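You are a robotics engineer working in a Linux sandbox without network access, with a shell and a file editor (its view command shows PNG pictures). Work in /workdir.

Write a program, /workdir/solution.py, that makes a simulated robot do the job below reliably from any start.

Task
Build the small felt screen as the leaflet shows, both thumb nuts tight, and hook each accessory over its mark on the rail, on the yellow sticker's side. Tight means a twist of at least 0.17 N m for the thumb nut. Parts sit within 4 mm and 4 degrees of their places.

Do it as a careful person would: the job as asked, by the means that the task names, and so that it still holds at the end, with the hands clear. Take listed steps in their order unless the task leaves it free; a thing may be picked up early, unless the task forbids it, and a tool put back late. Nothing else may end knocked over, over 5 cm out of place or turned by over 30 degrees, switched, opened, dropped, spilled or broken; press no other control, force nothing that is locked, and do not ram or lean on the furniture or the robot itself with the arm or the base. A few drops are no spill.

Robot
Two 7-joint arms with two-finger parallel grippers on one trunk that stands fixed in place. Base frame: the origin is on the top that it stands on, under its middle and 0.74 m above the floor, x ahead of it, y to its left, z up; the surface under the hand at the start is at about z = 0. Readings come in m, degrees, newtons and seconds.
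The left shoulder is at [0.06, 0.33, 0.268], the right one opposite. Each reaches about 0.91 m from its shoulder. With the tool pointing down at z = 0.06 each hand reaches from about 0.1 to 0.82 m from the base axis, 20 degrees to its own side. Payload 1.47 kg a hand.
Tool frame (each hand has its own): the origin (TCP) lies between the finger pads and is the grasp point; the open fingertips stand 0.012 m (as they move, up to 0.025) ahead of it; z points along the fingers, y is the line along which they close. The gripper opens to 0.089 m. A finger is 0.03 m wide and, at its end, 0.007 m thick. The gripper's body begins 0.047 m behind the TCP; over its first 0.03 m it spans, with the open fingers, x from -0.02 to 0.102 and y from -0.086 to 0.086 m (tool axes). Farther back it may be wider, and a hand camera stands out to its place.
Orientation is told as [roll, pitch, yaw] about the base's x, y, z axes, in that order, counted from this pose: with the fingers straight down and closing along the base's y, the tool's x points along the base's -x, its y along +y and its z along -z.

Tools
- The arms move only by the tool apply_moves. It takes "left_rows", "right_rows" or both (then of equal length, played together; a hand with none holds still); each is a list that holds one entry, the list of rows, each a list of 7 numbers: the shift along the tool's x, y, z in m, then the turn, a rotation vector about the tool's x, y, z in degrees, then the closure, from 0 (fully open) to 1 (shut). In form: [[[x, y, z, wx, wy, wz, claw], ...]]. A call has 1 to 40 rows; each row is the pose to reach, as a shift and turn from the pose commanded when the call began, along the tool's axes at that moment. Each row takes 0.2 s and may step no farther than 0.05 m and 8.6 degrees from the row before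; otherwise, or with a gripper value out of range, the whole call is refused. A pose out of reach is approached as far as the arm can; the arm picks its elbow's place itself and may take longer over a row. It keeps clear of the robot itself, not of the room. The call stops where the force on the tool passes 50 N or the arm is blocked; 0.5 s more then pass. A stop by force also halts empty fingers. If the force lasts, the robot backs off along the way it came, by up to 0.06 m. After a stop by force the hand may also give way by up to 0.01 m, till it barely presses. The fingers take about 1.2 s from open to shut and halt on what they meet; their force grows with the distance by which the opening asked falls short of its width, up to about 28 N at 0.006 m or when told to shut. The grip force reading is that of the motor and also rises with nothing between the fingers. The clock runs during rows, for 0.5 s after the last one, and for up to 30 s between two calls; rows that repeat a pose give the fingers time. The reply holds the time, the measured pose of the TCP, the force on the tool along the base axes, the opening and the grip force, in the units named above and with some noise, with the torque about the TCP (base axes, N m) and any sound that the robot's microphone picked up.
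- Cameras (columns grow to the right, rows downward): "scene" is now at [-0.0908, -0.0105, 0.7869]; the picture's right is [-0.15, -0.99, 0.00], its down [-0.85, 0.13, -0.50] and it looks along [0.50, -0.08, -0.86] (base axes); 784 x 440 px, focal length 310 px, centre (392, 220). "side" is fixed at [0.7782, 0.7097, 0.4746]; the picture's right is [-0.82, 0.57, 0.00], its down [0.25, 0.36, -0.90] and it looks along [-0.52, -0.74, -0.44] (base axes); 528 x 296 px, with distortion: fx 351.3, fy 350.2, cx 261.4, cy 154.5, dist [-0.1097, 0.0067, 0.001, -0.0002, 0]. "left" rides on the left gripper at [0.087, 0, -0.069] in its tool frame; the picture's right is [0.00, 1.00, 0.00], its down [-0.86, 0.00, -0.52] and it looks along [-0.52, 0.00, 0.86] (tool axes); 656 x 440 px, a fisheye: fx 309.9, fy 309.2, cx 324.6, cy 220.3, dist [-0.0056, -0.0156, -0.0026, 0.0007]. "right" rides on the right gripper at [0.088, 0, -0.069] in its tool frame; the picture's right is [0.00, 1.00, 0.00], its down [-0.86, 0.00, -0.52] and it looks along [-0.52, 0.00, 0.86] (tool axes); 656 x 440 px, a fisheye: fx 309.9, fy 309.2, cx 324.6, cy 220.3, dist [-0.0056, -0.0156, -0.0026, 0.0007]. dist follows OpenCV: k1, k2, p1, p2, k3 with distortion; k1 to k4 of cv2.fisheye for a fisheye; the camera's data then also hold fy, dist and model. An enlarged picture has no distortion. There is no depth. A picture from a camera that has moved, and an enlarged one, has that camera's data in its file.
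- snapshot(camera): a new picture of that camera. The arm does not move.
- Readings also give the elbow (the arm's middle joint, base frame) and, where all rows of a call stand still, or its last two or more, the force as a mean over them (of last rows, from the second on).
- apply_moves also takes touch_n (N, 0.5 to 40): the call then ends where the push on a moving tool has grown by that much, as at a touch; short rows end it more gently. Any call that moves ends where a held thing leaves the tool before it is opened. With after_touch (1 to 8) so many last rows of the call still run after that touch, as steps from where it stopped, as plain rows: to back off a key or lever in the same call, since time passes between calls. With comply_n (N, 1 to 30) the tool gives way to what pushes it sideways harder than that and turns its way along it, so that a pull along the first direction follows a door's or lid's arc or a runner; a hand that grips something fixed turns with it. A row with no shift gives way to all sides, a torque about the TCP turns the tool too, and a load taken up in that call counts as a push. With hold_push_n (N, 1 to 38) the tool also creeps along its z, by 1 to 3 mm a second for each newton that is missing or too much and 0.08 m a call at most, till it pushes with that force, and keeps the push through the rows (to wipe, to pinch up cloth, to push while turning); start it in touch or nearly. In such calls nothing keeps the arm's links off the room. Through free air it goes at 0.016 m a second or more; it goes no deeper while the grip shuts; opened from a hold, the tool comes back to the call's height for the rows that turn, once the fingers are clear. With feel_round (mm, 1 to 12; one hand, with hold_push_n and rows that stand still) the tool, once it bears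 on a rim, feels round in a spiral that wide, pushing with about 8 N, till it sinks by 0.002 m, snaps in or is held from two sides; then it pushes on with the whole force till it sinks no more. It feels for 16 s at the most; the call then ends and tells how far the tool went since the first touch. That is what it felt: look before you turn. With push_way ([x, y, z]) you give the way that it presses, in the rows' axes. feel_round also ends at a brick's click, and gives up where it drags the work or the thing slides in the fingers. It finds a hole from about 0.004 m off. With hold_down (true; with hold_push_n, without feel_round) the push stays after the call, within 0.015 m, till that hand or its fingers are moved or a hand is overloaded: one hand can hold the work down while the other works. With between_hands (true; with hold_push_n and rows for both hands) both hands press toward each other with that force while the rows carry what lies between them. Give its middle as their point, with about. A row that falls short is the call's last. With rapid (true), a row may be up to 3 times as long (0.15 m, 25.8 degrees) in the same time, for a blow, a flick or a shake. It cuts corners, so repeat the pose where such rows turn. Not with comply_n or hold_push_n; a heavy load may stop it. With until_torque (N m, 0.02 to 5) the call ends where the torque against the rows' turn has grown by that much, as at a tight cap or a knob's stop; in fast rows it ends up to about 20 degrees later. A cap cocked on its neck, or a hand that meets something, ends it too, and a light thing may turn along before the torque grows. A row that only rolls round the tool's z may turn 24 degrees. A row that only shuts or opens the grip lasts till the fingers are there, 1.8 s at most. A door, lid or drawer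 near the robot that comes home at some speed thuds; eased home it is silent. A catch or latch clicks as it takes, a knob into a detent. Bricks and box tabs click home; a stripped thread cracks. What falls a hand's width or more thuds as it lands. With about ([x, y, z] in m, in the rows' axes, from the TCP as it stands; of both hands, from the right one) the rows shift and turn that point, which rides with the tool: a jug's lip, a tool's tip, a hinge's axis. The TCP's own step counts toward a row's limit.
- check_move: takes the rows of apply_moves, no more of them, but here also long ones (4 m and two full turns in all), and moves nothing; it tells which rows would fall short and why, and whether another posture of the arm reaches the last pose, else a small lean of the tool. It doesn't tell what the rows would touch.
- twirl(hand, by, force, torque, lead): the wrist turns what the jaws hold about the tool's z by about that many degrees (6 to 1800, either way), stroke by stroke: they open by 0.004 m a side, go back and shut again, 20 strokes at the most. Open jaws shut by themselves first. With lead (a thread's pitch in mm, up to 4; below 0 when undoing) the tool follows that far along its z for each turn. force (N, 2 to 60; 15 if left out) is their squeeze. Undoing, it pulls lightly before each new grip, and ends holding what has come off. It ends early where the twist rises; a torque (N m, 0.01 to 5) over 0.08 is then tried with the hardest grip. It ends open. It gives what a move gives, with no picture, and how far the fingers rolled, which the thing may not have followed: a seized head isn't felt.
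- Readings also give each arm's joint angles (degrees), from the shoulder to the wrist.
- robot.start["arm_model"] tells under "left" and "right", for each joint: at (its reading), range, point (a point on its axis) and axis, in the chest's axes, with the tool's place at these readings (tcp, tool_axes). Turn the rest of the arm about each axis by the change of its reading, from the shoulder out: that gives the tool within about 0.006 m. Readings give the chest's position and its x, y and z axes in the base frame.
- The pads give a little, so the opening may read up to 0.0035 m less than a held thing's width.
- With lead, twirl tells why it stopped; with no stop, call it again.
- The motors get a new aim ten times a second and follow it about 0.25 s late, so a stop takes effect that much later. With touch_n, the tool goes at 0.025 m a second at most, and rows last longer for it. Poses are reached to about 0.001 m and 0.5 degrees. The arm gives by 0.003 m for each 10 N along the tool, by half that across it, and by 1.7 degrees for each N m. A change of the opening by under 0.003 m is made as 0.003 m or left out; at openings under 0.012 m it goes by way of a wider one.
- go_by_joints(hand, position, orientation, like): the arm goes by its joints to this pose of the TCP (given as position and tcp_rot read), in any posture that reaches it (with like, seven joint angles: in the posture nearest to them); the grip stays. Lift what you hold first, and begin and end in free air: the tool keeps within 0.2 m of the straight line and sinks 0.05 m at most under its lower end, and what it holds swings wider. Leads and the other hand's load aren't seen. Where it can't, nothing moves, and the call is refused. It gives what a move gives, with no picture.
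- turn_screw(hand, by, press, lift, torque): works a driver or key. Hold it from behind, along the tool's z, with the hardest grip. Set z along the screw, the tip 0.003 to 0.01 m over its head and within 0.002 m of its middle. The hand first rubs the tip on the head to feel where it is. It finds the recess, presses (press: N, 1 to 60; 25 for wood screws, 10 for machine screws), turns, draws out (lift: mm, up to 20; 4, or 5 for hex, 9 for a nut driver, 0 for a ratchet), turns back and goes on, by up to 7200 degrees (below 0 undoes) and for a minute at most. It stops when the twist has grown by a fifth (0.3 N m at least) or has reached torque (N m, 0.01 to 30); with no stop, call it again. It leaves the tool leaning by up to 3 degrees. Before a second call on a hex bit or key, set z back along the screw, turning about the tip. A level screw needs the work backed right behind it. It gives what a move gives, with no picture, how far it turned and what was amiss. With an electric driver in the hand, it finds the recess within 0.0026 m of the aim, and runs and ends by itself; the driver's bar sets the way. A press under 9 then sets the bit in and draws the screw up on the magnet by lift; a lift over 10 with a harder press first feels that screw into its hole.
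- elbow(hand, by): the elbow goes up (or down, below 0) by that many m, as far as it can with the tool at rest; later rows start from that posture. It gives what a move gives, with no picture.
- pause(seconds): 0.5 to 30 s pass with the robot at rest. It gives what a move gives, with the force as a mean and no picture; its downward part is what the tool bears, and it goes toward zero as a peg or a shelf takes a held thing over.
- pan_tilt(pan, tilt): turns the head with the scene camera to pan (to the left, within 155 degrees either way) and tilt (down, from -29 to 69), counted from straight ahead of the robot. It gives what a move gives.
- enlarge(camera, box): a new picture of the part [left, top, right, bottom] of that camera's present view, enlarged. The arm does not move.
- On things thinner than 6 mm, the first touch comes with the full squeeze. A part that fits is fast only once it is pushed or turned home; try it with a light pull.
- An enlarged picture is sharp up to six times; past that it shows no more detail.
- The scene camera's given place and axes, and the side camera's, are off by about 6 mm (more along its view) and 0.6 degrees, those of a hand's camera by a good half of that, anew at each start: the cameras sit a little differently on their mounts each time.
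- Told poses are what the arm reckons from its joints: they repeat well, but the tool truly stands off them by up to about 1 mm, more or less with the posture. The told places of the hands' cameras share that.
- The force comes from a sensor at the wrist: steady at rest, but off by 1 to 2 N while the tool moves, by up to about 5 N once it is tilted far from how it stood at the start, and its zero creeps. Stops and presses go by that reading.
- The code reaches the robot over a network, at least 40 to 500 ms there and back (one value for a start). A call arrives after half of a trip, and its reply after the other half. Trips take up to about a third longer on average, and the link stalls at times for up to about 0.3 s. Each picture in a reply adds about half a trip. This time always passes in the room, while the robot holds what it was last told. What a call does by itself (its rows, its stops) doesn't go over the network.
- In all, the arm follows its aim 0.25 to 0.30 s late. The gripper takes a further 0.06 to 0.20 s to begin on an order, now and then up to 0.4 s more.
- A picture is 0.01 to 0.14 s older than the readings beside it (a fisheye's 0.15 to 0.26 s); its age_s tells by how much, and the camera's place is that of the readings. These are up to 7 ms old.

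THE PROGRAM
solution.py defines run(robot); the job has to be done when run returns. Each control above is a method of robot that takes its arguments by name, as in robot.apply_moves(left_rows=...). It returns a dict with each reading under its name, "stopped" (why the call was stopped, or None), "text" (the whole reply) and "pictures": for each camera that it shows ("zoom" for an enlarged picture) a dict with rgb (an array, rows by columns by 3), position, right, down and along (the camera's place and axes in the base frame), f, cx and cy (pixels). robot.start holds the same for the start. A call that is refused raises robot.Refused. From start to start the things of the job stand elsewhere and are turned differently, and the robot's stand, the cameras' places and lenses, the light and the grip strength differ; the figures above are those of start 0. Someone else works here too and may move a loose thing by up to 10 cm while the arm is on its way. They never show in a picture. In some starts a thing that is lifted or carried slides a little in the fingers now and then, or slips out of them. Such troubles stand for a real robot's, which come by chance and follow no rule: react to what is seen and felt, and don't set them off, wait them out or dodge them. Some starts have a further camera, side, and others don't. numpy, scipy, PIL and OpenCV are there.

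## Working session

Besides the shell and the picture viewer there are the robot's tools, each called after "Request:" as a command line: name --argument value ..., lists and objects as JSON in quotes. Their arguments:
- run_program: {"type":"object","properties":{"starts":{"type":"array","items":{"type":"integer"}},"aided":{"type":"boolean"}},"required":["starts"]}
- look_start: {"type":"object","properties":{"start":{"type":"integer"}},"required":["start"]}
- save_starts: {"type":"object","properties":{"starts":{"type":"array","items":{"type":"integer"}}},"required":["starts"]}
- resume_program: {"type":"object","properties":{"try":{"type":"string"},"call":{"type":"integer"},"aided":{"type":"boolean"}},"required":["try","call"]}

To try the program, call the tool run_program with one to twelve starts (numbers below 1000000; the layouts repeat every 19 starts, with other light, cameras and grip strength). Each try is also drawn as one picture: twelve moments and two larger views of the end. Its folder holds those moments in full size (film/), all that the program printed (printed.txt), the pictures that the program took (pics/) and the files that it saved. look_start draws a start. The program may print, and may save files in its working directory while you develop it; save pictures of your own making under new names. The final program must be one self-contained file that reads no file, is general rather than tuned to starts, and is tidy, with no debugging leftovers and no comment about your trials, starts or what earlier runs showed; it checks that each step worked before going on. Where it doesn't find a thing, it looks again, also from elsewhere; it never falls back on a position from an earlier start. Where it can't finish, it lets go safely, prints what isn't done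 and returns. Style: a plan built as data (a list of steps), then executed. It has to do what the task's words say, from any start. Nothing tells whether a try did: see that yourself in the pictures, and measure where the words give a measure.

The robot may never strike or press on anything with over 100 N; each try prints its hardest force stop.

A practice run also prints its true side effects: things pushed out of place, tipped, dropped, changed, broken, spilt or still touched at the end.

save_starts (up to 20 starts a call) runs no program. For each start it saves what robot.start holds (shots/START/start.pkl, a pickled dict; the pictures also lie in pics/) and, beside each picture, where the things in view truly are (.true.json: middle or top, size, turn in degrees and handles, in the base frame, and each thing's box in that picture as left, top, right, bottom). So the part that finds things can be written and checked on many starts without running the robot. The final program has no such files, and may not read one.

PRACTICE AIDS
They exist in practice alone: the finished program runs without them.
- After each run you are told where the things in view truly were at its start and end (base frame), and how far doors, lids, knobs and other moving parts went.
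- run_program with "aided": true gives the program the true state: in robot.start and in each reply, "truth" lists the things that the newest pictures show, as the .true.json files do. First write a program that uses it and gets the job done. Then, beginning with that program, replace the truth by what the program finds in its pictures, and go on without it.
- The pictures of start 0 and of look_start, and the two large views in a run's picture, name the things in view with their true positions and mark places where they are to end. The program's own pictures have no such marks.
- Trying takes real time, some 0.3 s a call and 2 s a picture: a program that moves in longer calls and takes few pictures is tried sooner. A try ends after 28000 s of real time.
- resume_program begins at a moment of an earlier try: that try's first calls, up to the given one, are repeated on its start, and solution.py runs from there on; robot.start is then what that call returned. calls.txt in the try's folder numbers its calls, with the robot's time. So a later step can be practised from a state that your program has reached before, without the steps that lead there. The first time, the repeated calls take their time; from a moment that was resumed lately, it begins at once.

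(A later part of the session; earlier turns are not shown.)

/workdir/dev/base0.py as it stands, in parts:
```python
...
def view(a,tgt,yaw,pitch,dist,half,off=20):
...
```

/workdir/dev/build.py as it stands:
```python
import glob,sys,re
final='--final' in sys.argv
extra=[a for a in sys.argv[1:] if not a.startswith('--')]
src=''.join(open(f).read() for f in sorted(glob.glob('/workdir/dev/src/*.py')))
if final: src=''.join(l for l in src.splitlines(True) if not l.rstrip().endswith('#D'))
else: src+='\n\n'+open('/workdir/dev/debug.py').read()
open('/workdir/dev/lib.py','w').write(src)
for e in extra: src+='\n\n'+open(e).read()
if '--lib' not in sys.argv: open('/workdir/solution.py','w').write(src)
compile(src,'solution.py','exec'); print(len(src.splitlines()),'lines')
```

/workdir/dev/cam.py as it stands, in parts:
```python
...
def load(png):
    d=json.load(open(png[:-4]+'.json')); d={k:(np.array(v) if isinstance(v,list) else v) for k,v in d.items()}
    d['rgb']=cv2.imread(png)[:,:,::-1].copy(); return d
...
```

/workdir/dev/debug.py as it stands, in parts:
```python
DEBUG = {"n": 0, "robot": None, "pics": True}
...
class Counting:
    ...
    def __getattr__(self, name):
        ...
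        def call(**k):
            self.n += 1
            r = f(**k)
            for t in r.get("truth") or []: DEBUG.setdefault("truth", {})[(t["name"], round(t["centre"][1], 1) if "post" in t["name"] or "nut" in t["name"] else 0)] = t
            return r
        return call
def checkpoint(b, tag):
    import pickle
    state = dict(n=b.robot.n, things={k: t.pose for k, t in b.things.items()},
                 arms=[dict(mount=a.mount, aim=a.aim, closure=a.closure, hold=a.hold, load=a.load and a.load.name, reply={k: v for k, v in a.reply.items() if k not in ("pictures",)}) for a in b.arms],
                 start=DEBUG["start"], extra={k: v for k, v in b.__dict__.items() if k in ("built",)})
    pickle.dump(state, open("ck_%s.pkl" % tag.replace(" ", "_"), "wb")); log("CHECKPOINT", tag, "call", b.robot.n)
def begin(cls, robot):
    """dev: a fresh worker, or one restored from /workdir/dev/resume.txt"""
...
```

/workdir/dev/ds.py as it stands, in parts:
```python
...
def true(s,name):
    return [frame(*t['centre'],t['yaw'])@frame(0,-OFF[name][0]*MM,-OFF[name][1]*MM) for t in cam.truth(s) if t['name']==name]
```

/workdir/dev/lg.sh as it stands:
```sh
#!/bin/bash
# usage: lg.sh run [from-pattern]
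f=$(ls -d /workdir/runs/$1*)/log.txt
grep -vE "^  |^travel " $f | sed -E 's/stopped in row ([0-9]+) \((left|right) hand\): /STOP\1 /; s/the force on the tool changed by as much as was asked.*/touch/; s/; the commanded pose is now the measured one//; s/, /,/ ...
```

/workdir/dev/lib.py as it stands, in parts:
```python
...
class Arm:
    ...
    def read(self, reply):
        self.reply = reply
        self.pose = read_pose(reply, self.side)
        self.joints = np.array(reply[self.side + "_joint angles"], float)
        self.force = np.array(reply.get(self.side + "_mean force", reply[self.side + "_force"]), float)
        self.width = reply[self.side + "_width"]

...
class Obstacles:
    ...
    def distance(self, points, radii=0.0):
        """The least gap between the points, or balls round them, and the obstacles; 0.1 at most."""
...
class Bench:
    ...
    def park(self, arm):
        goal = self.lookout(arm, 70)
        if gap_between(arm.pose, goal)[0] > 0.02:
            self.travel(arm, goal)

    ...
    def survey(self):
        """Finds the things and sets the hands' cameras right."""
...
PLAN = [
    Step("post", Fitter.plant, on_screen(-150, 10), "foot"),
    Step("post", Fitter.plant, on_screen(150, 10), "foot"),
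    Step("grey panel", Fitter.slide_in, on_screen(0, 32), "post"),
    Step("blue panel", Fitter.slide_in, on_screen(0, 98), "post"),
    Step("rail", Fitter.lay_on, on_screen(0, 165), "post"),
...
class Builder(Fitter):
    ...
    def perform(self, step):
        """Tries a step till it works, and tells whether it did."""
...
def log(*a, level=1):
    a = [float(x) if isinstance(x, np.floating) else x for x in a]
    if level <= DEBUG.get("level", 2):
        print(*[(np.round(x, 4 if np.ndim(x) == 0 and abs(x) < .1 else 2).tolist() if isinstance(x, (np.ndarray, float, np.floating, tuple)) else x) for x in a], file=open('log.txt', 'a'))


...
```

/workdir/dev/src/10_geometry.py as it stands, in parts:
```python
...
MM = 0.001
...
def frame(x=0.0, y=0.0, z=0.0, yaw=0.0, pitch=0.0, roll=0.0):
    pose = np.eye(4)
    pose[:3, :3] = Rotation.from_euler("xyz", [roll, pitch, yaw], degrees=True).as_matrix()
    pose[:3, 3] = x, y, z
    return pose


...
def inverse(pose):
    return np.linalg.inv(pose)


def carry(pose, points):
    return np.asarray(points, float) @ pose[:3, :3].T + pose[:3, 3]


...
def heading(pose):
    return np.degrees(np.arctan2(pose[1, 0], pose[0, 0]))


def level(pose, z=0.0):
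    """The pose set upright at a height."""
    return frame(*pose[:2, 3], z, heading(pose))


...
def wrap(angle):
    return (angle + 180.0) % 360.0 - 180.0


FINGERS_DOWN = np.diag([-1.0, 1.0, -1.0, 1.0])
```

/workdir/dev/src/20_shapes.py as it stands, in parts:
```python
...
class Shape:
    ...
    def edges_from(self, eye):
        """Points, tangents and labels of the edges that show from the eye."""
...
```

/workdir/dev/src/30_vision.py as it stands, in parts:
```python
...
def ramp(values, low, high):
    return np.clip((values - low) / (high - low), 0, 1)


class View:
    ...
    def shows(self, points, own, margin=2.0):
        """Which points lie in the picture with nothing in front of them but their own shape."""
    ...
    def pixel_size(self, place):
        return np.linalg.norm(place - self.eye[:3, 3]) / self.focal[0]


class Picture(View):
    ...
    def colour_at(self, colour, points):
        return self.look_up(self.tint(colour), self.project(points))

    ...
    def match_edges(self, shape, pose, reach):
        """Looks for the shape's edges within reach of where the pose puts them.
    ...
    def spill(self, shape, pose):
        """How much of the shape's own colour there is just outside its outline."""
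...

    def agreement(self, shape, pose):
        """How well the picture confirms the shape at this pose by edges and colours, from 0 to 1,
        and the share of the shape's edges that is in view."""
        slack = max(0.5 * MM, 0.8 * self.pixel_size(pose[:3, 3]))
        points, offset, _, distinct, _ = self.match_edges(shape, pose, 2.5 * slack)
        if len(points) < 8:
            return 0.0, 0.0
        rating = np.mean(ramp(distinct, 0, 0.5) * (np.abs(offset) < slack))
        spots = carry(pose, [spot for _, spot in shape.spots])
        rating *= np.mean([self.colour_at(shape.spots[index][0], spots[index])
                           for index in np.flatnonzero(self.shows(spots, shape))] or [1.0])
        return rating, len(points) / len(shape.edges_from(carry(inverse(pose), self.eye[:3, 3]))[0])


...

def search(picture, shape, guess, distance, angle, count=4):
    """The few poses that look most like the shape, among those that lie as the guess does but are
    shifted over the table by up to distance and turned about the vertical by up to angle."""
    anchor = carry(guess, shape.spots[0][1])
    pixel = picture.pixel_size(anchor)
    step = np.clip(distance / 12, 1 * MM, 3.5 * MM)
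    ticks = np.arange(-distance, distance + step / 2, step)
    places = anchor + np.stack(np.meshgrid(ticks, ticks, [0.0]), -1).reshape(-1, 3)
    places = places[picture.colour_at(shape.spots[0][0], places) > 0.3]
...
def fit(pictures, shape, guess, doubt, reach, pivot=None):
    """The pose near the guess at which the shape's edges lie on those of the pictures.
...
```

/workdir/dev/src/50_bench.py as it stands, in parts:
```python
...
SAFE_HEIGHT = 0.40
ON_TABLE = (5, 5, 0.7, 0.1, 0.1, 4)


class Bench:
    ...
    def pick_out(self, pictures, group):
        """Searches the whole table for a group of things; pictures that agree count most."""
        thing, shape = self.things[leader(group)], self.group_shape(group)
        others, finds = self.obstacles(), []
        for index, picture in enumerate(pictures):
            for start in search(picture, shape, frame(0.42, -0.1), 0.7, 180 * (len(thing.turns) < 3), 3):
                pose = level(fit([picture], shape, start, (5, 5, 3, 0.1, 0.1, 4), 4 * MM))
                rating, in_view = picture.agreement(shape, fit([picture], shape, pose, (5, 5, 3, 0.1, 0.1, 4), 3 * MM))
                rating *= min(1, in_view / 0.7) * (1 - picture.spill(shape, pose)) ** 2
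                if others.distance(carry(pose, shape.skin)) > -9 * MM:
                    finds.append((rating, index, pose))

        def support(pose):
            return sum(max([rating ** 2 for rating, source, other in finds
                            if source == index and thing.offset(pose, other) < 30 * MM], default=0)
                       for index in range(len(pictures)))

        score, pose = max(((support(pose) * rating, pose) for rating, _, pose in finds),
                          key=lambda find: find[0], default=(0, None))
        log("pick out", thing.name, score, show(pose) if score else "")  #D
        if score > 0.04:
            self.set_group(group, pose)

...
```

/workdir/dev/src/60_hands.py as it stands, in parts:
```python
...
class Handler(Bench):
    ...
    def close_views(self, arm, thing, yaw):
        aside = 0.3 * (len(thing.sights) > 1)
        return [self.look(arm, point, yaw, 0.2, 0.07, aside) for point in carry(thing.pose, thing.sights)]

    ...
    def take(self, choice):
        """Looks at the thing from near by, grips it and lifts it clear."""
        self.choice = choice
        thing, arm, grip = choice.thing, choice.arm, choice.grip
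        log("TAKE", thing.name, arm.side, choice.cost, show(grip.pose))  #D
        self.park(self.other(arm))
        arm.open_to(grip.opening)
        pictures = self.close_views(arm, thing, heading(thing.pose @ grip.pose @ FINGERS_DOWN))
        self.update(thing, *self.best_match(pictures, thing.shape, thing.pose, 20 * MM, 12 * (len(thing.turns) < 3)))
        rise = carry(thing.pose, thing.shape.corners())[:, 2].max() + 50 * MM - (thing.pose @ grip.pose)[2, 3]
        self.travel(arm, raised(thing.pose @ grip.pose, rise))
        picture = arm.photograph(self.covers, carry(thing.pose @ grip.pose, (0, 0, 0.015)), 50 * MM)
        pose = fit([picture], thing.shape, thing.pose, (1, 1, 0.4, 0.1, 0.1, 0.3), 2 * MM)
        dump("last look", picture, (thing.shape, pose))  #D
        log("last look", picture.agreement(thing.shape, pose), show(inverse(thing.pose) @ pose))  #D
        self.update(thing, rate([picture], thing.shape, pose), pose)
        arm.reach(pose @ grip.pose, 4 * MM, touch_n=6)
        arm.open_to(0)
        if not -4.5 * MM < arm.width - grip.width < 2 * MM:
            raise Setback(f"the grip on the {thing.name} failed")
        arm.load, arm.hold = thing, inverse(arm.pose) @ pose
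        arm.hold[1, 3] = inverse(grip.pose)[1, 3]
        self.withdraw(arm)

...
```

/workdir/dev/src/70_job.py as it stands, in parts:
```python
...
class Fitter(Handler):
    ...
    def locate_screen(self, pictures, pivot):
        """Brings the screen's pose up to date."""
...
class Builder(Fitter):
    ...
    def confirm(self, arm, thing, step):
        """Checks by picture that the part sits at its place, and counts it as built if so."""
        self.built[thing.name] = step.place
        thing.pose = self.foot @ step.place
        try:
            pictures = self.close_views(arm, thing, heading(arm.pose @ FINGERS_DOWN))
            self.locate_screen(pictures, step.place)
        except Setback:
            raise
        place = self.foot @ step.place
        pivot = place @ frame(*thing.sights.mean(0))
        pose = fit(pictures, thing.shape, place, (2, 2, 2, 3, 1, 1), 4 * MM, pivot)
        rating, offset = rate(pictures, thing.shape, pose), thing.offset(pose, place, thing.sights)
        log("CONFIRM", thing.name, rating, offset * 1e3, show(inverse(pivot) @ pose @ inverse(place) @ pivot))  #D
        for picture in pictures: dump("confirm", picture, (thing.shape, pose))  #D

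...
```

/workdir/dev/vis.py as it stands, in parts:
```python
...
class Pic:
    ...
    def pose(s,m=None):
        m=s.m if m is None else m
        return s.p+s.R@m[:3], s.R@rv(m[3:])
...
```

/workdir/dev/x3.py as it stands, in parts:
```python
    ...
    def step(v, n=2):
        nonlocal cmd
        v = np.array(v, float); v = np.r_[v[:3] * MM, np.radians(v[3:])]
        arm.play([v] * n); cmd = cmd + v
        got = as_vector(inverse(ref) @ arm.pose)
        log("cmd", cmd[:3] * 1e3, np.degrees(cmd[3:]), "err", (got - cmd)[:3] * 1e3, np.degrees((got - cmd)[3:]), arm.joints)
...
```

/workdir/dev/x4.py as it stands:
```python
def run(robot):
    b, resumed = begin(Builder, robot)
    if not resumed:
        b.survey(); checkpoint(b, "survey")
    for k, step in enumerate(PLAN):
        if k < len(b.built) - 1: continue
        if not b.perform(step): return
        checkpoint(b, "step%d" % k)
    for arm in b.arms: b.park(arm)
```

```bash
cd /workdir && cat dev/mont.py; python3 - <<'E'
import cv2,numpy as np
fs=['022_confirm','034_confirm','035_match','036_match','037_last_look','012_last_look']
ims=[cv2.resize(cv2.imread('runs/020_start0/dbg_%s.jpg'%f),(520,520)) for f in fs]
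cv2.imwrite('dev/t.png',np.vstack([np.hstack(ims[:3]),np.hstack(ims[3:])]))
E
```

```text
import cv2,numpy as np,glob,sys
pat,a,b,cols,size=sys.argv[1],int(sys.argv[2]),int(sys.argv[3]),int(sys.argv[4]),int(sys.argv[5])
g=float(sys.argv[6]) if len(sys.argv)>6 else 1
f=sorted(glob.glob(pat))[a:b]
ims=[]
for x in f:
    im=cv2.imread(x); im=cv2.resize(im,(size,int(size*im.shape[0]/im.shape[1])),interpolation=cv2.INTER_AREA if size<im.shape[1] else cv2.INTER_CUBIC)
    im=(255*(im/255.)**g).astype(np.uint8)
    cv2.putText(im,x.split('/')[-1][:-4],(3,14),0,0.5,(0,255,255),1); ims.append(im)
h=max(i.shape[0] for i in ims); ims=[np.pad(i,((0,h-i.shape[0]),(0,0),(0,0))) for i in ims]
while len(ims)%cols: ims.append(ims[0]*0)
cv2.imwrite('/workdir/dev/t.png',np.vstack([np.hstack(ims[i:i+cols]) for i in range(0,len(ims),cols)]))
```

View /workdir/dev/t.png

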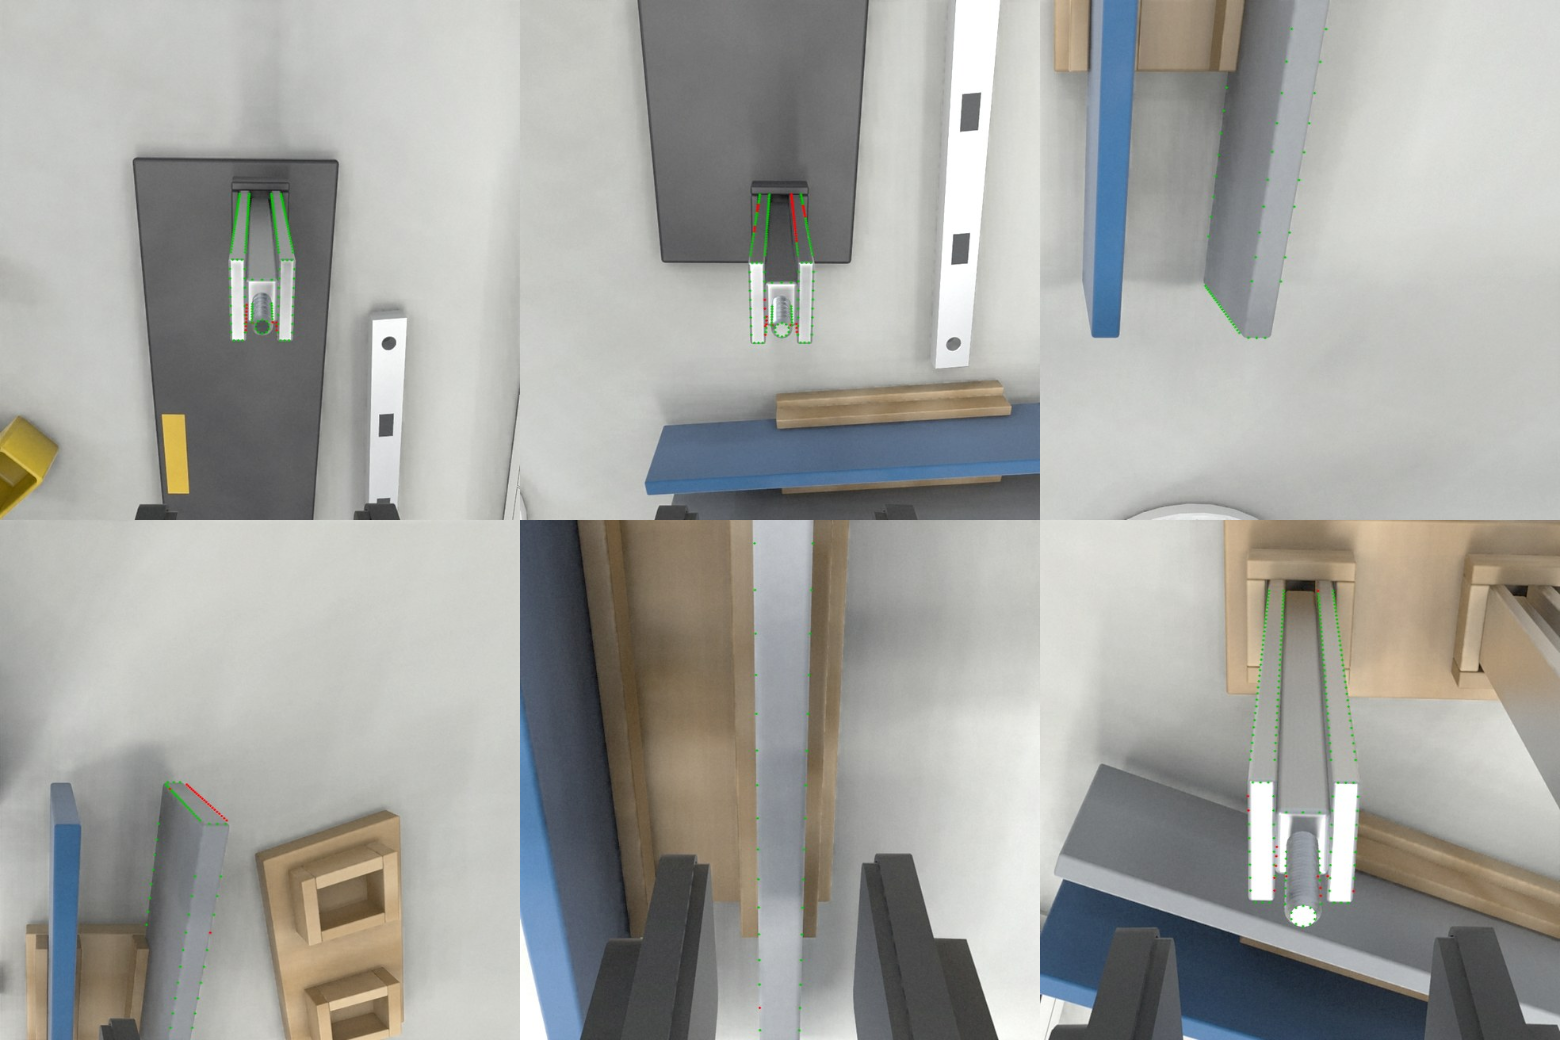

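```bash
cd /workdir && ls runs/020_start0/pics | grep png | tr '\n' ' ' | cut -c1-900; python3 - <<'E'
import glob,numpy as np
from PIL import Image
for f in sorted(glob.glob('runs/020_start0/pics/*.png'))[:48]:
    a=np.array(Image.open(f).convert('RGB')).astype(float)
    p=a[::4,::4].reshape(-1,3)+1; l=p.mean(1); w=np.median(p[l>=.72*np.percentile(l,90)],axis=0)
    print(f.split('/')[-1], a.shape[:2], w, round(a.mean()),end=' | ')
E
```

```text
000_left.png 000_right.png 000_scene.png 000_side.png 016_right.png 020_right.png 026_right.png 037_left.png 042_left.png 046_left.png 050_zoom.png 057_zoom.png 062_zoom.png 067_zoom.png 071_zoom.png 083_zoom.png 088_zoom.png 095_zoom.png 100_zoom.png 103_zoom.png 110_zoom.png 114_zoom.png 125_zoom.png 126_right.png 129_zoom.png 131_right.png 141_zoom.png 147_zoom.png 150_zoom.png 163_zoom.png 164_right.png 169_zoom.png 170_right.png 180_zoom.png 185_zoom.png 191_zoom.png 194_zoom.png 198_right.png 203_right.png 207_right.png 217_left.png 221_left.png 225_left.png 237_zoom.png 242_zoom.png 248_right.png 252_right.png 257_right.png 266_left.png 270_left.png 275_left.png 287_zoom.png 292_zoom.png 296_zoom.png 300_right.png 305_right.png 309_right.png 318_left.png 323_left.png 327_left.png 340_zoom.png 344_zoom.png 349_zoom.png 356_right.png 360_right.png 364_right.png 373_left.png 377_left
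000_left.png (440, 656) [142. 140. 133.] 98 | 000_right.png (440, 656) [128. 129. 125.] 92 | 000_scene.png (440, 784) [154. 150. 148.] 119 | 000_side.png (296, 528) [129. 125. 121.] 98 | 016_right.png (440, 656) [118. 121. 121.] 97 | 020_right.png (440, 656) [127. 129. 126.] 100 | 026_right.png (440, 656) [128. 130. 126.] 93 | 037_left.png (440, 656) [145. 143. 137.] 95 | 042_left.png (440, 656) [152. 150. 143.] 104 | 046_left.png (440, 656) [155. 153. 145.] 105 | 050_zoom.png (656, 656) [127. 125. 119.] 108 | 057_zoom.png (656, 656) [140. 139. 132.] 104 | 062_zoom.png (656, 656) [141. 139. 133.] 112 | 067_zoom.png (656, 656) [150. 148. 140.] 106 | 071_zoom.png (656, 656) [123. 121. 115.] 86 | 083_zoom.png (656, 656) [131. 132. 127.] 103 | 088_zoom.png (656, 656) [122. 124. 120.] 93 | 095_zoom.png (656, 656) [130. 131. 127.] 109 | 100_zoom.png (656, 656) [142. 143. 137.] 104 | 103_zoom.png (656, 656) [127. 128. 124.] 96 | 110_zoom.png (656, 656) [126. 127. 122.] 96 | 114_zoom.png (656, 656) [118. 115. 111.] 78 | 125_zoom.png (656, 656) [108. 109. 107.] 70 | 126_right.png (440, 656) [138. 141. 137.] 97 | 129_zoom.png (656, 656) [109. 111. 109.] 70 | 131_right.png (440, 656) [131. 133. 129.] 92 | 141_zoom.png (656, 656) [134. 136. 132.] 111 | 147_zoom.png (656, 656) [118. 118. 114.] 92 | 150_zoom.png (656, 656) [118. 114. 107.] 81 | 163_zoom.png (656, 656) [127. 128. 123.] 68 | 164_right.png (440, 656) [140. 141. 137.] 97 | 169_zoom.png (656, 656) [123. 124. 119.] 65 | 170_right.png (440, 656) [129. 130. 126.] 89 | 180_zoom.png (656, 656) [134. 136. 131.] 105 | 185_zoom.png (656, 656) [127. 129. 125.] 115 | 191_zoom.png (656, 656) [125. 125. 120.] 104 | 194_zoom.png (656, 656) [104. 105. 103.] 64 | 198_right.png (440, 656) [117. 120. 120.] 94 | 203_right.png (440, 656) [140.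 142. 140.] 110 | 207_right.png (440, 656) [137. 139. 135.] 97 | 217_left.png (440, 656) [133. 131. 126.] 87 | 221_left.png (440, 656) [136. 133. 127.] 92 | 225_left.png (440, 656) [140. 137. 131.] 94 | 237_zoom.png (656, 656) [129. 130. 124.] 97 | 242_zoom.png (656, 656) [132. 134. 131.] 97 | 248_right.png (440, 656) [126. 130. 129.] 101 | 252_right.png (440, 656) [126. 127. 125.] 99 | 257_right.png (440, 656) [140. 141. 138.] 99 | 
```

```bash
cd /workdir && python3 - <<'E'
import re
p='dev/src/30_vision.py'; s=open(p).read()
old=s[s.index("    def agreement(self, shape, pose):"):s.index("def search(")]
new='''    def edge_agreement(self, shape, pose):
        """How well the picture's edges confirm the shape at this pose, from 0 to 1, and the share
        of the shape's edges that is in view."""
        slack = max(0.5 * MM, 0.8 * self.pixel_size(pose[:3, 3]))
        points, offset, _, distinct, _ = self.match_edges(shape, pose, 2.5 * slack)
        if len(points) < 8:
            return 0.0, 0.0
        return (np.mean(ramp(distinct, 0, 0.5) * (np.abs(offset) < slack)),
                len(points) / len(shape.edges_from(carry(inverse(pose), self.eye[:3, 3]))[0]))

    def colour_agreement(self, shape, pose):
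        spots = carry(pose, [spot for _, spot in shape.spots])
        return np.mean([self.colour_at(shape.spots[index][0], spots[index])
                        for index in np.flatnonzero(self.shows(spots, shape))] or [1.0])


def rate(pictures, shape, pose):
    """The pictures' agreement with the shape at this pose, weighted by how much each shows of it."""
    edges, shares = np.transpose([picture.edge_agreement(shape, pose) for picture in pictures])
    colours = np.array([picture.colour_agreement(shape, pose) for picture in pictures])
    return float(edges * (0.5 + 0.5 * colours) @ shares / max(shares.sum(), 1e-3))


'''
s=s.replace(old,new); open(p,'w').write(s)
p='dev/src/50_bench.py'; s=open(p).read()
old=s[s.index("                pose = level(fit([picture], shape, start, (5, 5, 3"):s.index("                if others.distance(carry(pose, shape.skin))")]
new='''                pose = level(fit([picture], shape, start, FROM_AFAR, 4 * MM))
                seen = fit([picture], shape, pose, FROM_AFAR, 3 * MM)
                rating, in_view = picture.edge_agreement(shape, seen)
                rating *= picture.colour_agreement(shape, seen) * min(1, in_view / 0.7)
                rating *= (1 - picture.spill(shape, pose)) ** 2
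'''
s=s.replace(old,new).replace("ON_TABLE = (5, 5, 0.7, 0.1, 0.1, 4)\n","ON_TABLE = (5, 5, 0.7, 0.1, 0.1, 4)\nFROM_AFAR = (5, 5, 3, 0.1, 0.1, 4)\n")
open(p,'w').write(s)
p='dev/src/60_hands.py'; s=open(p).read()
s=s.replace('log("last look", picture.agreement(thing.shape, pose),','log("last look", rate([picture], thing.shape, pose),')
open(p,'w').write(s)
p='dev/src/70_job.py'; s=open(p).read()
old=s[s.index("        try:\n            pictures = self.close_views"):s.index("        place = self.foot @ step.place\n        pivot")]
new='''        pictures = self.close_views(arm, thing, heading(arm.pose @ FINGERS_DOWN))
        self.locate_screen(pictures, step.place)
'''
s=s.replace(old,new).replace("(2, 2, 2, 3, 1, 1), 4 * MM, pivot)","(2, 2, 0.7, 3, 1, 1), 4 * MM, pivot)")
open(p,'w').write(s)
E
cat shots/0/*scene*.true.json 2>/dev/null | head -c 1500; ls shots/0 shots/0/pics; sed -n 1,30p dev/x5.py
```

```text
shots/0:
pics
start.pkl

shots/0/pics:
000_left.json
000_left.png
000_left.true.json
000_right.json
000_right.png
000_right.true.json
000_scene.json
000_scene.png
000_scene.true.json
000_side.json
000_side.png
000_side.true.json
def run(robot):
    b, resumed = begin(Builder, robot)
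    th = b.things["rail"]; arm = b.arms[0]
    goals = [b.foot @ spot(0, 165) @ frame(yaw=turn) for turn in th.turns]
    cost, arm, grip, goal = b.choose(th, th.pose, goals)
    def chk(tag):
        p = arm.photograph([])
        pose = arm.pose @ arm.hold
        best = max(((p.agreement(th.shape, q)[0], k, q) for k, dz in enumerate((0, -.002, -.004, -.006)) for q in [fit([p], th.shape, raised(pose, dz), (3, .6, 3, .6, 3, .6), 2.5 * MM, arm.pose @ frame(z=.015))]))
        log(tag, "t", arm.reply["t"], best[0], show(inverse(pose) @ best[2]), arm.width, arm.force, arm.reply["right_grasp_force"])
    for rep in range(3):
        try:
            b.take(arm, th, grip)
        except Setback as e:
            log("SETBACK", str(e)); arm.load = None; arm.reach(raised(arm.pose, .05)); continue
        low = raised(arm.pose, -.04)
        chk("lifted")
        for k in range(2):
            arm.read(b.robot.pause(seconds=10)); chk("paused")
        arm.reach(raised(arm.pose, .2)); chk("raised")
        b.travel(arm, raised(goal @ inverse(arm.hold), .06)); chk("travelled")
        b.travel(arm, raised(low, .04)); chk("back")
        arm.move(raised(low, -.003), 1 * MM, rest=0, touch_n=4); log("down", show(inverse(low) @ arm.pose))
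        b.release(arm); th.pose[2, 3] = 0
```

```bash
cd /workdir && python3 -c "
import json
d=json.load(open('shots/0/pics/000_scene.true.json'))
print(type(d)); 
for t in (d if isinstance(d,list) else d['things']): print(t)" | cut -c1-260
```

```text
<class 'dict'>
{'name': 'screen foot', 'centre': [0.315, -0.002, 0.016], 'size': [0.35, 0.105, 0.032], 'yaw': -94.0, 'tilt': 0, 'foot_top_z': [0.0, 0.032], 'box': [305, 216, 433, 257]}
{'name': 'grooved post', 'centre': [0.405, -0.431, 0.101], 'size': [0.026, 0.02, 0.178], 'yaw': -70.0, 'tilt': 0, 'foot_top_z': [0.012, 0.19], 'box': [502, 149, 531, 192]}
{'name': 'grooved post', 'centre': [0.47, -0.407, 0.101], 'size': [0.026, 0.02, 0.178], 'yaw': -70.0, 'tilt': 0, 'foot_top_z': [0.012, 0.19], 'box': [488, 132, 514, 175]}
{'name': 'grey felt panel', 'centre': [0.376, -0.324, 0.045], 'size': [0.284, 0.009, 0.066], 'yaw': 0.0, 'tilt': 0, 'foot_top_z': [0.012, 0.078], 'box': [461, 152, 497, 246]}
{'name': 'blue felt panel', 'centre': [0.376, -0.276, 0.045], 'size': [0.284, 0.009, 0.066], 'yaw': 0.0, 'tilt': 0, 'foot_top_z': [0.012, 0.078], 'box': [447, 153, 479, 248]}
{'name': 'top rail', 'centre': [0.411, -0.08, 0.007], 'size': [0.33, 0.02, 0.014], 'yaw': -89.0, 'tilt': 0, 'foot_top_z': [0.0, 0.014], 'box': [335, 193, 446, 215]}
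{'name': 'pen cup', 'centre': [0.554, 0.354, 0.047], 'size': [0.046, 0.068, 0.093], 'yaw': 100.0, 'tilt': 0, 'foot_top_z': [0.0, 0.093], 'box': [228, 158, 255, 188]}
{'name': 'card pocket', 'centre': [0.16, 0.014, 0.034], 'size': [0.05, 0.058, 0.068], 'yaw': 38.0, 'tilt': 0, 'foot_top_z': [0.0, 0.068], 'box': [352, 272, 383, 299]}
{'name': 'clip dish', 'centre': [0.216, 0.302, 0.027], 'size': [0.048, 0.074, 0.053], 'yaw': -62.0, 'tilt': 0, 'foot_top_z': [0.0, 0.053], 'box': [234, 262, 270, 301]}
{'name': 'headset hook', 'centre': [0.507, 0.272, 0.037], 'size': [0.026, 0.075, 0.073], 'yaw': -69.0, 'tilt': 0, 'foot_top_z': [0.0, 0.073], 'box': [257, 168, 282, 203]}
{'name': 'thumb nut', 'centre': [0.167, 0.129, 0.011], 'size': [0.025, 0.025, 0.022], 'yaw': 93.0, 'tilt': 0, 'foot_top_z': [0.0, 0.022], 'box': [317, 287, 328, 298]}
{'name': 'thumb nut', 'centre': [0.331, 0.391, 0.011], 'size': [0.025, 0.025, 0.022], 'yaw': 13.0, 'tilt': 0, 'foot_top_z': [0.0, 0.022], 'box': [218, 243, 230, 252]}
{'name': 'leaflet', 'centre': [0.592, -0.033, 0.133], 'size': [0.42, 0.193, 0.265], 'yaw': -88.0, 'tilt': 0, 'foot_top_z': [0.0, 0.265], 'box': [278, 68, 439, 194]}
{'name': 'panel holder', 'centre': [0.376, -0.3, 0.014], 'size': [0.08, 0.14, 0.028], 'yaw': -90.0, 'tilt': 0, 'foot_top_z': [0.0, 0.028], 'box': [448, 181, 481, 228]}
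{'name': 'post holder', 'centre': [0.437, -0.419, 0.014], 'size': [0.06, 0.12, 0.028], 'yaw': -70.0, 'tilt': 0, 'foot_top_z': [0.0, 0.028], 'box': [479, 168, 519, 203]}
```

```bash
cd /workdir && python3 - <<'E'
p='dev/debug.py'; s=open(p).read()
s=s.replace('''            for t in r.get("truth") or []: DEBUG.setdefault("truth", {})[(t["name"], round(t["centre"][1], 1) if "post" in t["name"] or "nut" in t["name"] else 0)] = t
''','''            watch(r, self.n)
''')
s+='''

def watch(r, n):
    """dev: logs every change of a true pose that comes with a picture"""
    if not r.get("pictures"): return
    seen = DEBUG.setdefault("seen", {})
    for t in r.get("truth") or []:
        old = seen.setdefault(t["name"], [])
        now = np.r_[np.array(t["centre"]) * 1e3, t["yaw"], t["tilt"]]
        if not any(np.abs(now - o)[:3].max() < 1.5 and abs(wrap(now[3] - o[3])) < 1.5 + 999 * ("nut" in t["name"]) and abs(now[4] - o[4]) < 1.5 for o in old):
            log("  TRUE" if len(old) < 1 + ("post" in t["name"][-4:] or "nut" in t["name"]) else " TRUE", t["name"], now.astype(int), "call", n)
            old.append(now)


def evaluate(b):
    r = b.robot
    if not DEBUG["start"].get("truth"): return
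    found = []
    for camera in ("scene", "left", "right"):
        if camera == "scene": r.pan_tilt(pan=0, tilt=58)
        for t in r.snapshot(camera=camera).get("truth") or []:
            if not any(t["name"] == o["name"] and t["centre"] == o["centre"] for o in found): found.append(t)
    foot = next(t for t in found if t["name"] == "screen foot")
    base = frame(*foot["centre"][:2], 0, foot["yaw"])
    if b.foot is not None and abs(wrap(heading(b.foot) - foot["yaw"])) < 1: base = frame(*foot["centre"][:2], 0, heading(b.foot))
    want = {"grooved post": (150, 12.5, 99), "grey felt panel": (0, 12.5, 65), "blue felt panel": (0, 12.5, 131), "top rail": (0, 12.5, 172), "thumb nut": (150, 12.5, 190),
            "pen cup": (-96, -8, 135.5), "card pocket": (-32, -3, 148), "clip dish": (32, -11, 155.5), "headset hook": (96, -11.5, 145.5)}
    out, count = [], 0
    for t in found:
        if t["name"] in want:
            c = carry(inverse(base), t["centre"]) * 1e3
            w = np.array(want[t["name"]], float)
            if w[0] == 150: w[0] *= np.sign(c[0])
            yaw = wrap(t["yaw"] - foot["yaw"])
            yaw = 0 if "nut" in t["name"] else yaw if w[1] < 0 else wrap(2 * yaw) / 2
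            d = c - w
            good = np.linalg.norm(d) < 4 and abs(yaw) < 4 and t["tilt"] <= 4
            count += good
            out.append("%s%s %.0f,%.0f,%.0f y%.0f t%.0f" % ("" if good else "BAD ", t["name"].split()[-1 if "panel" not in t["name"] else 0], *d, yaw, t["tilt"]))
    log("EVAL", "%d/11" % count, "; ".join(out))
'''
open(p,'w').write(s)
open('dev/x4.py','w').write('''def run(robot):
    b, resumed = begin(Builder, robot)
    watch(robot.start, 0)
    try:
        if not resumed:
            b.survey(); checkpoint(b, "survey")
        for k, step in enumerate(PLAN):
            if k < len(b.built) - 1: continue
            if not b.perform(step): break
            checkpoint(b, "step%d" % k)
        else:
            for arm in b.arms: b.park(arm)
    except Setback as e:
        log("SETBACK final", str(e))
    evaluate(b)
''')
open('dev/sum.py','w').write('''import sys,glob,re
for d in sorted(glob.glob('/workdir/runs/%s_*'%sys.argv[1]),key=lambda d:int(d.split('start')[-1])):
    L=open(d+'/log.txt').read().splitlines()
    print('==',d.split('/')[-1], [l for l in L if l.startswith('CHECKPOINT')][-1:] )
    takes=[l.split() for l in L if l.startswith('TAKE')]
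    print('  takes',' '.join('%s%s:%s'%(t[2][:2],t[3][0],t[4][:3]) if t[1]!='rail' else 'ra%s:%s'%(t[2][0],t[3][:3]) for t in takes))
    c=[re.match(r'CONFIRM (.*?) ([0-9.]+) ([0-9.]+)',l).groups() for l in L if l.startswith('CONFIRM')]
    if c: print('  confirm',' '.join('%.2f/%.1f'%(float(x[1]),float(x[2])) for x in c))
    n=0
    for l in L:
        if re.match('SETBACK|SLIPPED|felt|NOTE',l) and n<10: print('  ',l[:170]); n+=1
        if l.startswith('EVAL'): print('  ',l if ('BAD' in l or len(sys.argv)>2) else l[:11])
''')
E
python3 dev/build.py dev/x4.py
```

```text
1772 lines
```

Request:
run_program --starts '[0,1]' --aided true

```text
start 0: the program ran to its end; ended at 677 s after 374 calls; force stops 0; side effects: screen grey is still touched; picture: runs/021_start0/film.png
truly, at the start (base frame, m): screen foot middle [0.315, -0.002, 0.016], turned -94.0 degrees; grooved post middle [0.405, -0.431, 0.101], turned -70.0 degrees; grooved post middle [0.47, -0.407, 0.101], turned -70.0 degrees; grey felt panel middle [0.376, -0.324, 0.045], turned 0.0 degrees; blue felt panel middle [0.376, -0.276, 0.045], turned 0.0 degrees; top rail middle [0.411, -0.08, 0.007], turned -89.0 degrees; pen cup middle [0.554, 0.354, 0.047], turned 100.0 degrees; card pocket middle [0.16, 0.014, 0.034], turned 38.0 degrees; clip dish middle [0.216, 0.302, 0.027], turned -62.0 degrees; headset hook middle [0.507, 0.272, 0.037], turned -69.0 degrees; thumb nut middle [0.167, 0.129, 0.011], turned 93.0 degrees; thumb nut middle [0.331, 0.391, 0.011], turned 13.0 degrees; leaflet middle [0.592, -0.033, 0.133], turned -88.0 degrees; panel holder middle [0.376, -0.3, 0.014], turned -90.0 degrees; post holder middle [0.437, -0.419, 0.014], turned -70.0 degrees
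truly, at the end (base frame, m): screen foot middle [0.315, -0.002, 0.016], turned -94.0 degrees; grooved post middle [0.316, -0.153, 0.099], turned -94.0 degrees; grooved post middle [0.338, 0.146, 0.099], turned 86.0 degrees; grey felt panel middle [0.47, -0.056, 0.062], turned 91.0 degrees; blue felt panel middle [0.376, -0.276, 0.045], turned 0.0 degrees; top rail middle [0.411, -0.08, 0.007], turned -89.0 degrees; pen cup middle [0.554, 0.354, 0.047], turned 100.0 degrees; card pocket middle [0.16, 0.014, 0.034], turned 38.0 degrees; clip dish middle [0.216, 0.302, 0.027], turned -62.0 degrees; headset hook middle [0.507, 0.272, 0.037], turned -69.0 degrees; thumb nut middle [0.167, 0.129, 0.011], turned 93.0 degrees; thumb nut middle [0.331, 0.391, 0.011], turned 13.0 degrees; leaflet middle [0.592, -0.033, 0.133], turned -88.0 degrees; panel holder middle [0.376, -0.3, 0.014], turned -90.0 degrees; post holder middle [0.437, -0.419, 0.014], turned -70.0 degrees
grey panel at +0 mm along the foot: the grey panel sticks
grey panel at +0 mm along the foot: the grey panel sticks
grey panel at +0 mm along the foot: the grey panel sticks
grey panel at +0 mm along the foot: the grey panel sticks
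grey panel at +0 mm along the foot: the left hand fell short (stopped in row 2 (left hand): the force on the tool changed by as much as was asked; the commanded pose now lies on the row's line, as far along as the tool got)
grey panel at +0 mm along the foot: the grey panel sticks
grey panel at +0 mm along the foot: the left hand fell short (stopped in row 5 (left hand): the force on the tool changed by as much as was asked; the commanded pose now lies on the row's line, as far along as the tool got)

start 1: the program ran to its end; ended at 1388 s after 633 calls; force stops 0; side effects: none; picture: runs/021_start1/film.png
truly, at the start (base frame, m): screen foot middle [0.329, -0.377, 0.016], turned -91.0 degrees; grooved post middle [0.637, -0.652, 0.101], turned -23.0 degrees; grooved post middle [0.664, -0.587, 0.101], turned -23.0 degrees; grey felt panel middle [0.683, -0.437, 0.045], turned 57.0 degrees; blue felt panel middle [0.643, -0.411, 0.045], turned 57.0 degrees; top rail middle [0.507, -0.243, 0.007], turned -46.0 degrees; pen cup middle [0.275, 0.089, 0.047], turned 64.0 degrees; card pocket middle [0.446, -0.083, 0.034], turned 155.0 degrees; clip dish middle [0.157, -0.135, 0.027], turned 177.0 degrees; headset hook middle [0.287, -0.07, 0.037], turned -116.0 degrees; thumb nut middle [0.344, 0.025, 0.011], turned 49.0 degrees; thumb nut middle [0.167, 0.017, 0.011], turned 33.0 degrees; leaflet middle [0.624, -0.038, 0.133], turned -47.0 degrees; panel holder middle [0.663, -0.424, 0.014], turned -33.0 degrees; post holder middle [0.65, -0.62, 0.014], turned -23.0 degrees
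truly, at the end (base frame, m): screen foot middle [0.329, -0.377, 0.016], turned -91.0 degrees; grooved post middle [0.344, -0.228, 0.099], turned 89.0 degrees; grooved post middle [0.34, -0.527, 0.099], turned 89.0 degrees; grey felt panel middle [0.342, -0.377, 0.065], turned 89.0 degrees; blue felt panel middle [0.343, -0.377, 0.131], turned -91.0 degrees; top rail middle [0.344, -0.377, 0.172], turned 89.0 degrees; pen cup middle [0.326, -0.283, 0.135], turned -91.0 degrees; card pocket middle [0.33, -0.347, 0.148], turned -91.0 degrees; clip dish middle [0.321, -0.407, 0.155], turned -91.0 degrees; headset hook middle [0.32, -0.472, 0.145], turned -91.0 degrees; thumb nut middle [0.341, -0.527, 0.19], turned 150.0 degrees; thumb nut middle [0.344, -0.228, 0.19], turned -83.0 degrees
grey panel at +0 mm along the foot: the grey panel sticks
grey panel at +0 mm along the foot: the grey panel sticks
```

```bash
cd /workdir && python3 dev/sum.py 021 v; sed -i 's#runs/\$1\*)#runs/$1* | head -1)#' dev/lg.sh; dev/lg.sh 021_start0 "TAKE grey" | head -40; grep -n -A3 "^peck" runs/021_start0/log.txt | sed -n 1,30p | cut -c1-250
```

```text
== 021_start0 ['CHECKPOINT step1 call 149']
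  takes por:3.5 por:0.0 par:0.0 pal:0.0
  confirm 0.92/0.1 0.72/0.2
   SETBACK grey panel at +0 mm along the foot the grey panel sticks
   SETBACK grey panel at +0 mm along the foot the grey panel sticks
   SETBACK grey panel at +0 mm along the foot the grey panel sticks
   SETBACK grey panel at +0 mm along the foot the grey panel sticks
   SETBACK grey panel at +0 mm along the foot the left hand fell short (stopped in row 2 (left hand): the force on the tool changed by as much as was asked; the commanded po
   SETBACK grey panel at +0 mm along the foot the grey panel sticks
   SETBACK grey panel at +0 mm along the foot the left hand fell short (stopped in row 5 (left hand): the force on the tool changed by as much as was asked; the commanded po
   EVAL 2/11 post 0,0,0 y0 t0; post 1,-1,0 y0 t0; BAD grey 42,146,-3 y5 t11; BAD blue 268,70,-86 y-86 t0; BAD rail 70,89,-165 y5 t0; BAD cup -278,218,-88 y-166 t0; BAD pocket 28,-153,-114 y132 t0; BAD dish -327,-111,-128 y32 t0; BAD hook -384,181,-108 y25 t0; BAD nut 31,-170,-179 y0 t0; BAD nut -243,-27,-179 y0 t0
== 021_start1 ['CHECKPOINT step10 call 626']
  takes por:3.9 por:0.3 par:0.1 par:1.7 par:0.0 rar:0.5 nur:0.9 nur:0.9 por:1.3 cur:1.3 hor:1.3 dir:3.6
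  confirm 0.90/0.2 0.82/0.1 0.97/1.4 0.92/1.2 0.97/2.2 0.97/0.2 0.88/0.2 0.68/0.9 0.73/0.7 0.74/1.5 0.69/0.8
   SETBACK grey panel at +0 mm along the foot the grey panel sticks
   SETBACK grey panel at +0 mm along the foot the grey panel sticks
   felt [-0.0012, -0.0017, -0.0029]
   EVAL 8/11 post 1,0,0 y0 t0; post -0,1,0 y0 t0; grey -0,0,0 y0 t1; blue -0,1,0 y0 t1; rail -0,2,0 y0 t0; BAD cup 2,4,-0 y0 t3; BAD pocket 2,4,0 y0 t3; dish -2,3,-0 y0 t3; BAD hook -1,4,-0 y0 t3; nut -0,2,0 y0 t0; nut 1,0,0 y0 t0
TAKE grey panel right 0.0 (0.0 0.0 63.0 | 180.00 0.00 -0.00)
 TRUE leaflet [896,-290,133,90,0] call 160
match 0.87 (376.3 -324.8 11.5 | -0.02 -0.10 -0.10) moved (0.5 -0.5 -0.5 | -0.02 -0.10 -0.20)
last look 0.6 (-0.0 0.0 0.1 | -0.00 -0.00 0.06)
 TRUE grey felt panel [371,-86,243,-94,0] call 175
hold [0.6,0.52,0.6,0.74,0.58] (5.7 -0.1 -9.5 | 0.02 -6.18 0.72) loose (-0.3 0.3 -0.9 | -0.11 0.42 0.26)
screen 0.91 (0.7 0.4 0.1 | 0.05 0.09 -0.27) z -0.36
site (0.0 -0.1 0.0 | 0.20 -0.00 0.02)
 TRUE grey felt panel [327,-1,254,-95,8] call 179
hold [0.65,0.57,0.57,0.58,0.58] (0.0 0.0 -0.0 | -0.00 0.00 0.16) loose (-0.6 0.0 -1.0 | 0.01 0.56 0.15)
peck [0,0] at [0.04,-0.34,-3.63] 0.14 [0.0,-0.01,-0.01]
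peck [0,0] at [0.02,-0.39,-3.14] -0.08 [-0.04,0.01,-0.01]
home (0.3 0.8 26.9 | 0.06 -0.28 -0.11) [0.2,-0.3,0.7] True
SETBACK grey panel at +0 mm along the foot the grey panel sticks
 TRUE grey felt panel [371,-83,256,-95,28] call 204
hold [0.56,0.52,0.5,0.47,0.51] (-0.1 0.4 0.0 | -0.04 0.01 0.35) loose (-3.5 0.2 1.3 | 0.03 3.57 0.57)
screen 0.81 (0.4 0.2 0.1 | 0.07 0.01 -0.04) z -0.23
site (0.0 -0.1 -0.1 | 0.21 -0.00 0.04)
 TRUE grey felt panel [327,1,257,-95,30] call 208
hold [0.53,0.44,0.41,0.38,0.31] (-0.0 0.2 0.0 | -0.01 0.00 -0.04) loose (-2.3 -0.2 1.8 | 0.10 2.43 0.51)
peck [0,0] at [0.03,0.14,-4.05] -0.03 [-0.02,0.0,-0.01]
peck [0,0] at [0.62,0.18,-4.77] -0.26 [-0.03,0.0,0.0]
home (1.9 0.5 25.5 | -0.01 -0.77 0.22) [-0.2,-0.8,1.1] True
SETBACK grey panel at +0 mm along the foot the grey panel sticks
 TRUE grey felt panel [472,-65,88,89,24] call 233
hold [0.43,0.35,0.34,0.31,0.31] (-0.0 0.1 0.0 | -0.01 0.00 -0.08) loose (-0.8 0.1 0.0 | -0.01 0.76 -0.13)
TAKE grey panel left 0.0 (0.0 0.0 63.0 | 180.00 0.00 180.00)
 TRUE grey felt panel [470,-64,33,88,0] call 250
match 0.75 (469.9 -64.0 -0.1 | 0.01 -0.03 88.52) moved (-3.5 0.4 -0.1 | 0.01 -0.03 -1.17)
last look 0.55 (-0.0 -0.4 0.1 | 0.00 -0.00 -0.05)
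 TRUE grey felt panel [383,72,243,-94,0] call 270
hold [0.65,0.73,0.74,0.7,0.71] (-5.3 -0.0 -7.2 | -0.27 5.69 -0.42) loose (-5.3 0.1 -5.8 | -0.24 6.13 -0.43)
screen 0.94 (-1.2 -0.1 0.5 | -0.02 -0.06 -0.02) z 0.25
site (-0.0 0.1 0.1 | 0.14 -0.05 0.03)
 TRUE grey felt panel [327,-5,246,-94,7] call 274
hold [0.61,0.51,0.46,0.42,0.57] (-0.0 0.1 -0.0 | -0.01 -0.00 -0.04) loose (0.3 0.1 -0.9 | -0.03 -0.28 -0.04)
peck [0,0] at [-0.38,0.32,-4.11] 0.15 [0.02,0.0,0.02]
peck [0,0] at [0.75,-0.46,-4.27] -0.23 [0.05,0.01,0.02]
home (2.0 0.7 111.2 | -0.01 -0.84 -0.17) [-0.3,-0.2,-0.5] True
SETBACK grey panel at +0 mm along the foot the grey panel sticks
273:peck [0, 0] at [0.04, -0.34, -3.63] 0.14 [0.0, -0.01, -0.01]
274-  apply_moves right {'touch_n': 3} (326.6 -8.9 235.0 | -179.80 8.30 -94.90) [0.16, 0.14, -0.49] 0.0064 
275-  apply_moves right {'touch_n': 3} (326.4 -9.9 234.8 | -179.80 8.30 -94.90) [0.11, 0.06, -0.42] 0.0064 
276-  apply_moves right  (326.5 -9.9 233.6 | -179.80 8.30 -94.90) [0.12, 0.13, -0.49] 0.0064 
--
282:peck [0, 0] at [0.02, -0.39, -3.14] -0.08 [-0.04, 0.01, -0.01]
283-  apply_moves right {'touch_n': 5} (327.1 -5.8 227.5 | -179.90 6.40 -94.90) [0.0, 0.2, -0.3] 0.0064 
284-  apply_moves right {'touch_n': 6} (327.2 -5.6 130.2 | -180.00 5.90 -95.00) [-0.3, -0.2, 1.2] 0.0068 stopped in row 36 (right hand): the force on the tool changed by as much as was asked; the commanded pose now lies on the row's line, as far alon
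285-  apply_moves right {'touch_n': 4} (327.5 -6.1 130.5 | -179.90 6.00 -95.20) [0.2, -0.3, 0.7] 0.0068 stopped in row 5 (right hand): the force on the tool changed by as much as was asked; the commanded pose now lies on the row's line, as far along 
--
310:peck [0, 0] at [0.03, 0.14, -4.05] -0.03 [-0.02, 0.0, -0.01]
311-  apply_moves right {'touch_n': 3} (326.4 -10.1 234.8 | -179.80 7.80 -95.20) [0.17, 0.27, -0.22] 0.0064 
312-  apply_moves right  (326.3 -10.2 233.6 | -179.80 7.80 -95.20) [0.27, 0.36, -0.28] 0.0064 
313-  apply_moves right  (326.3 -10.2 232.6 | -179.80 7.80 -95.20) [0.29, 0.12, -0.46] 0.0064 
--
318:peck [0, 0] at [0.62, 0.18, -4.77] -0.26 [-0.03, 0.0, 0.0]
319-  apply_moves right {'touch_n': 5} (326.8 -6.5 227.4 | -179.90 6.20 -95.20) [0.4, 0.3, -0.4] 0.0064 
320-  apply_moves right {'touch_n': 6} (326.6 -6.8 129.8 | -179.80 5.80 -95.20) [-0.1, 0.9, 0.3] 0.0064 stopped in row 36 (right hand): the force on the tool changed by as much as was asked; the commanded pose now lies on the row's line, as far along
321-  apply_moves right {'touch_n': 4} (326.7 -7.5 129.1 | -179.90 5.50 -95.20) [-0.2, -0.8, 1.1] 0.0064 stopped in row 4 (right hand): the force on the tool changed by as much as was asked; the commanded pose now lies on the row's line, as far along
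--
390:peck [0, 0] at [-0.38, 0.32, -4.11] 0.15 [0.02, 0.0, 0.02]
391-  apply_moves left {'touch_n': 3} (327.4 2.1 234.1 | 179.90 7.40 86.10) [-0.19, -0.04, -0.34] 0.0064 
392-  apply_moves left  (327.3 2.0 232.8 | 179.90 7.40 86.10) [-0.21, -0.14, -0.31] 0.0064 
393-  apply_moves left  (327.3 1.9 231.7 | 179.90 7.40 86.10) [-0.37, -0.26, -0.28] 0.0064 
--
398:peck [0, 0] at [0.75, -0.46, -4.27] -0.23 [0.05, 0.01, 0.02]
399-  apply_moves left {'touch_n': 5} (326.8 -2.1 226.8 | 179.80 5.80 86.10) [-0.1, -0.3, -0.9] 0.0064 
400-  apply_moves left {'touch_n': 6} (327.2 -2.8 215.9 | 179.50 6.70 86.00) [-0.3, 0.1, 0.7] 0.0064 stopped in row 7 (left hand): the force on the tool changed by as much as was asked; the commanded pose now lies on the row's line, as far along as t
401-  apply_moves left {'touch_n': 4} (327.4 -2.8 214.0 | 179.70 6.50 86.00) [-0.3, -0.2, -0.5] 0.0064 stopped in row 4 (left hand): the force on the tool changed by as much as was asked; the commanded pose now lies on the row's line, as far along as
--
```

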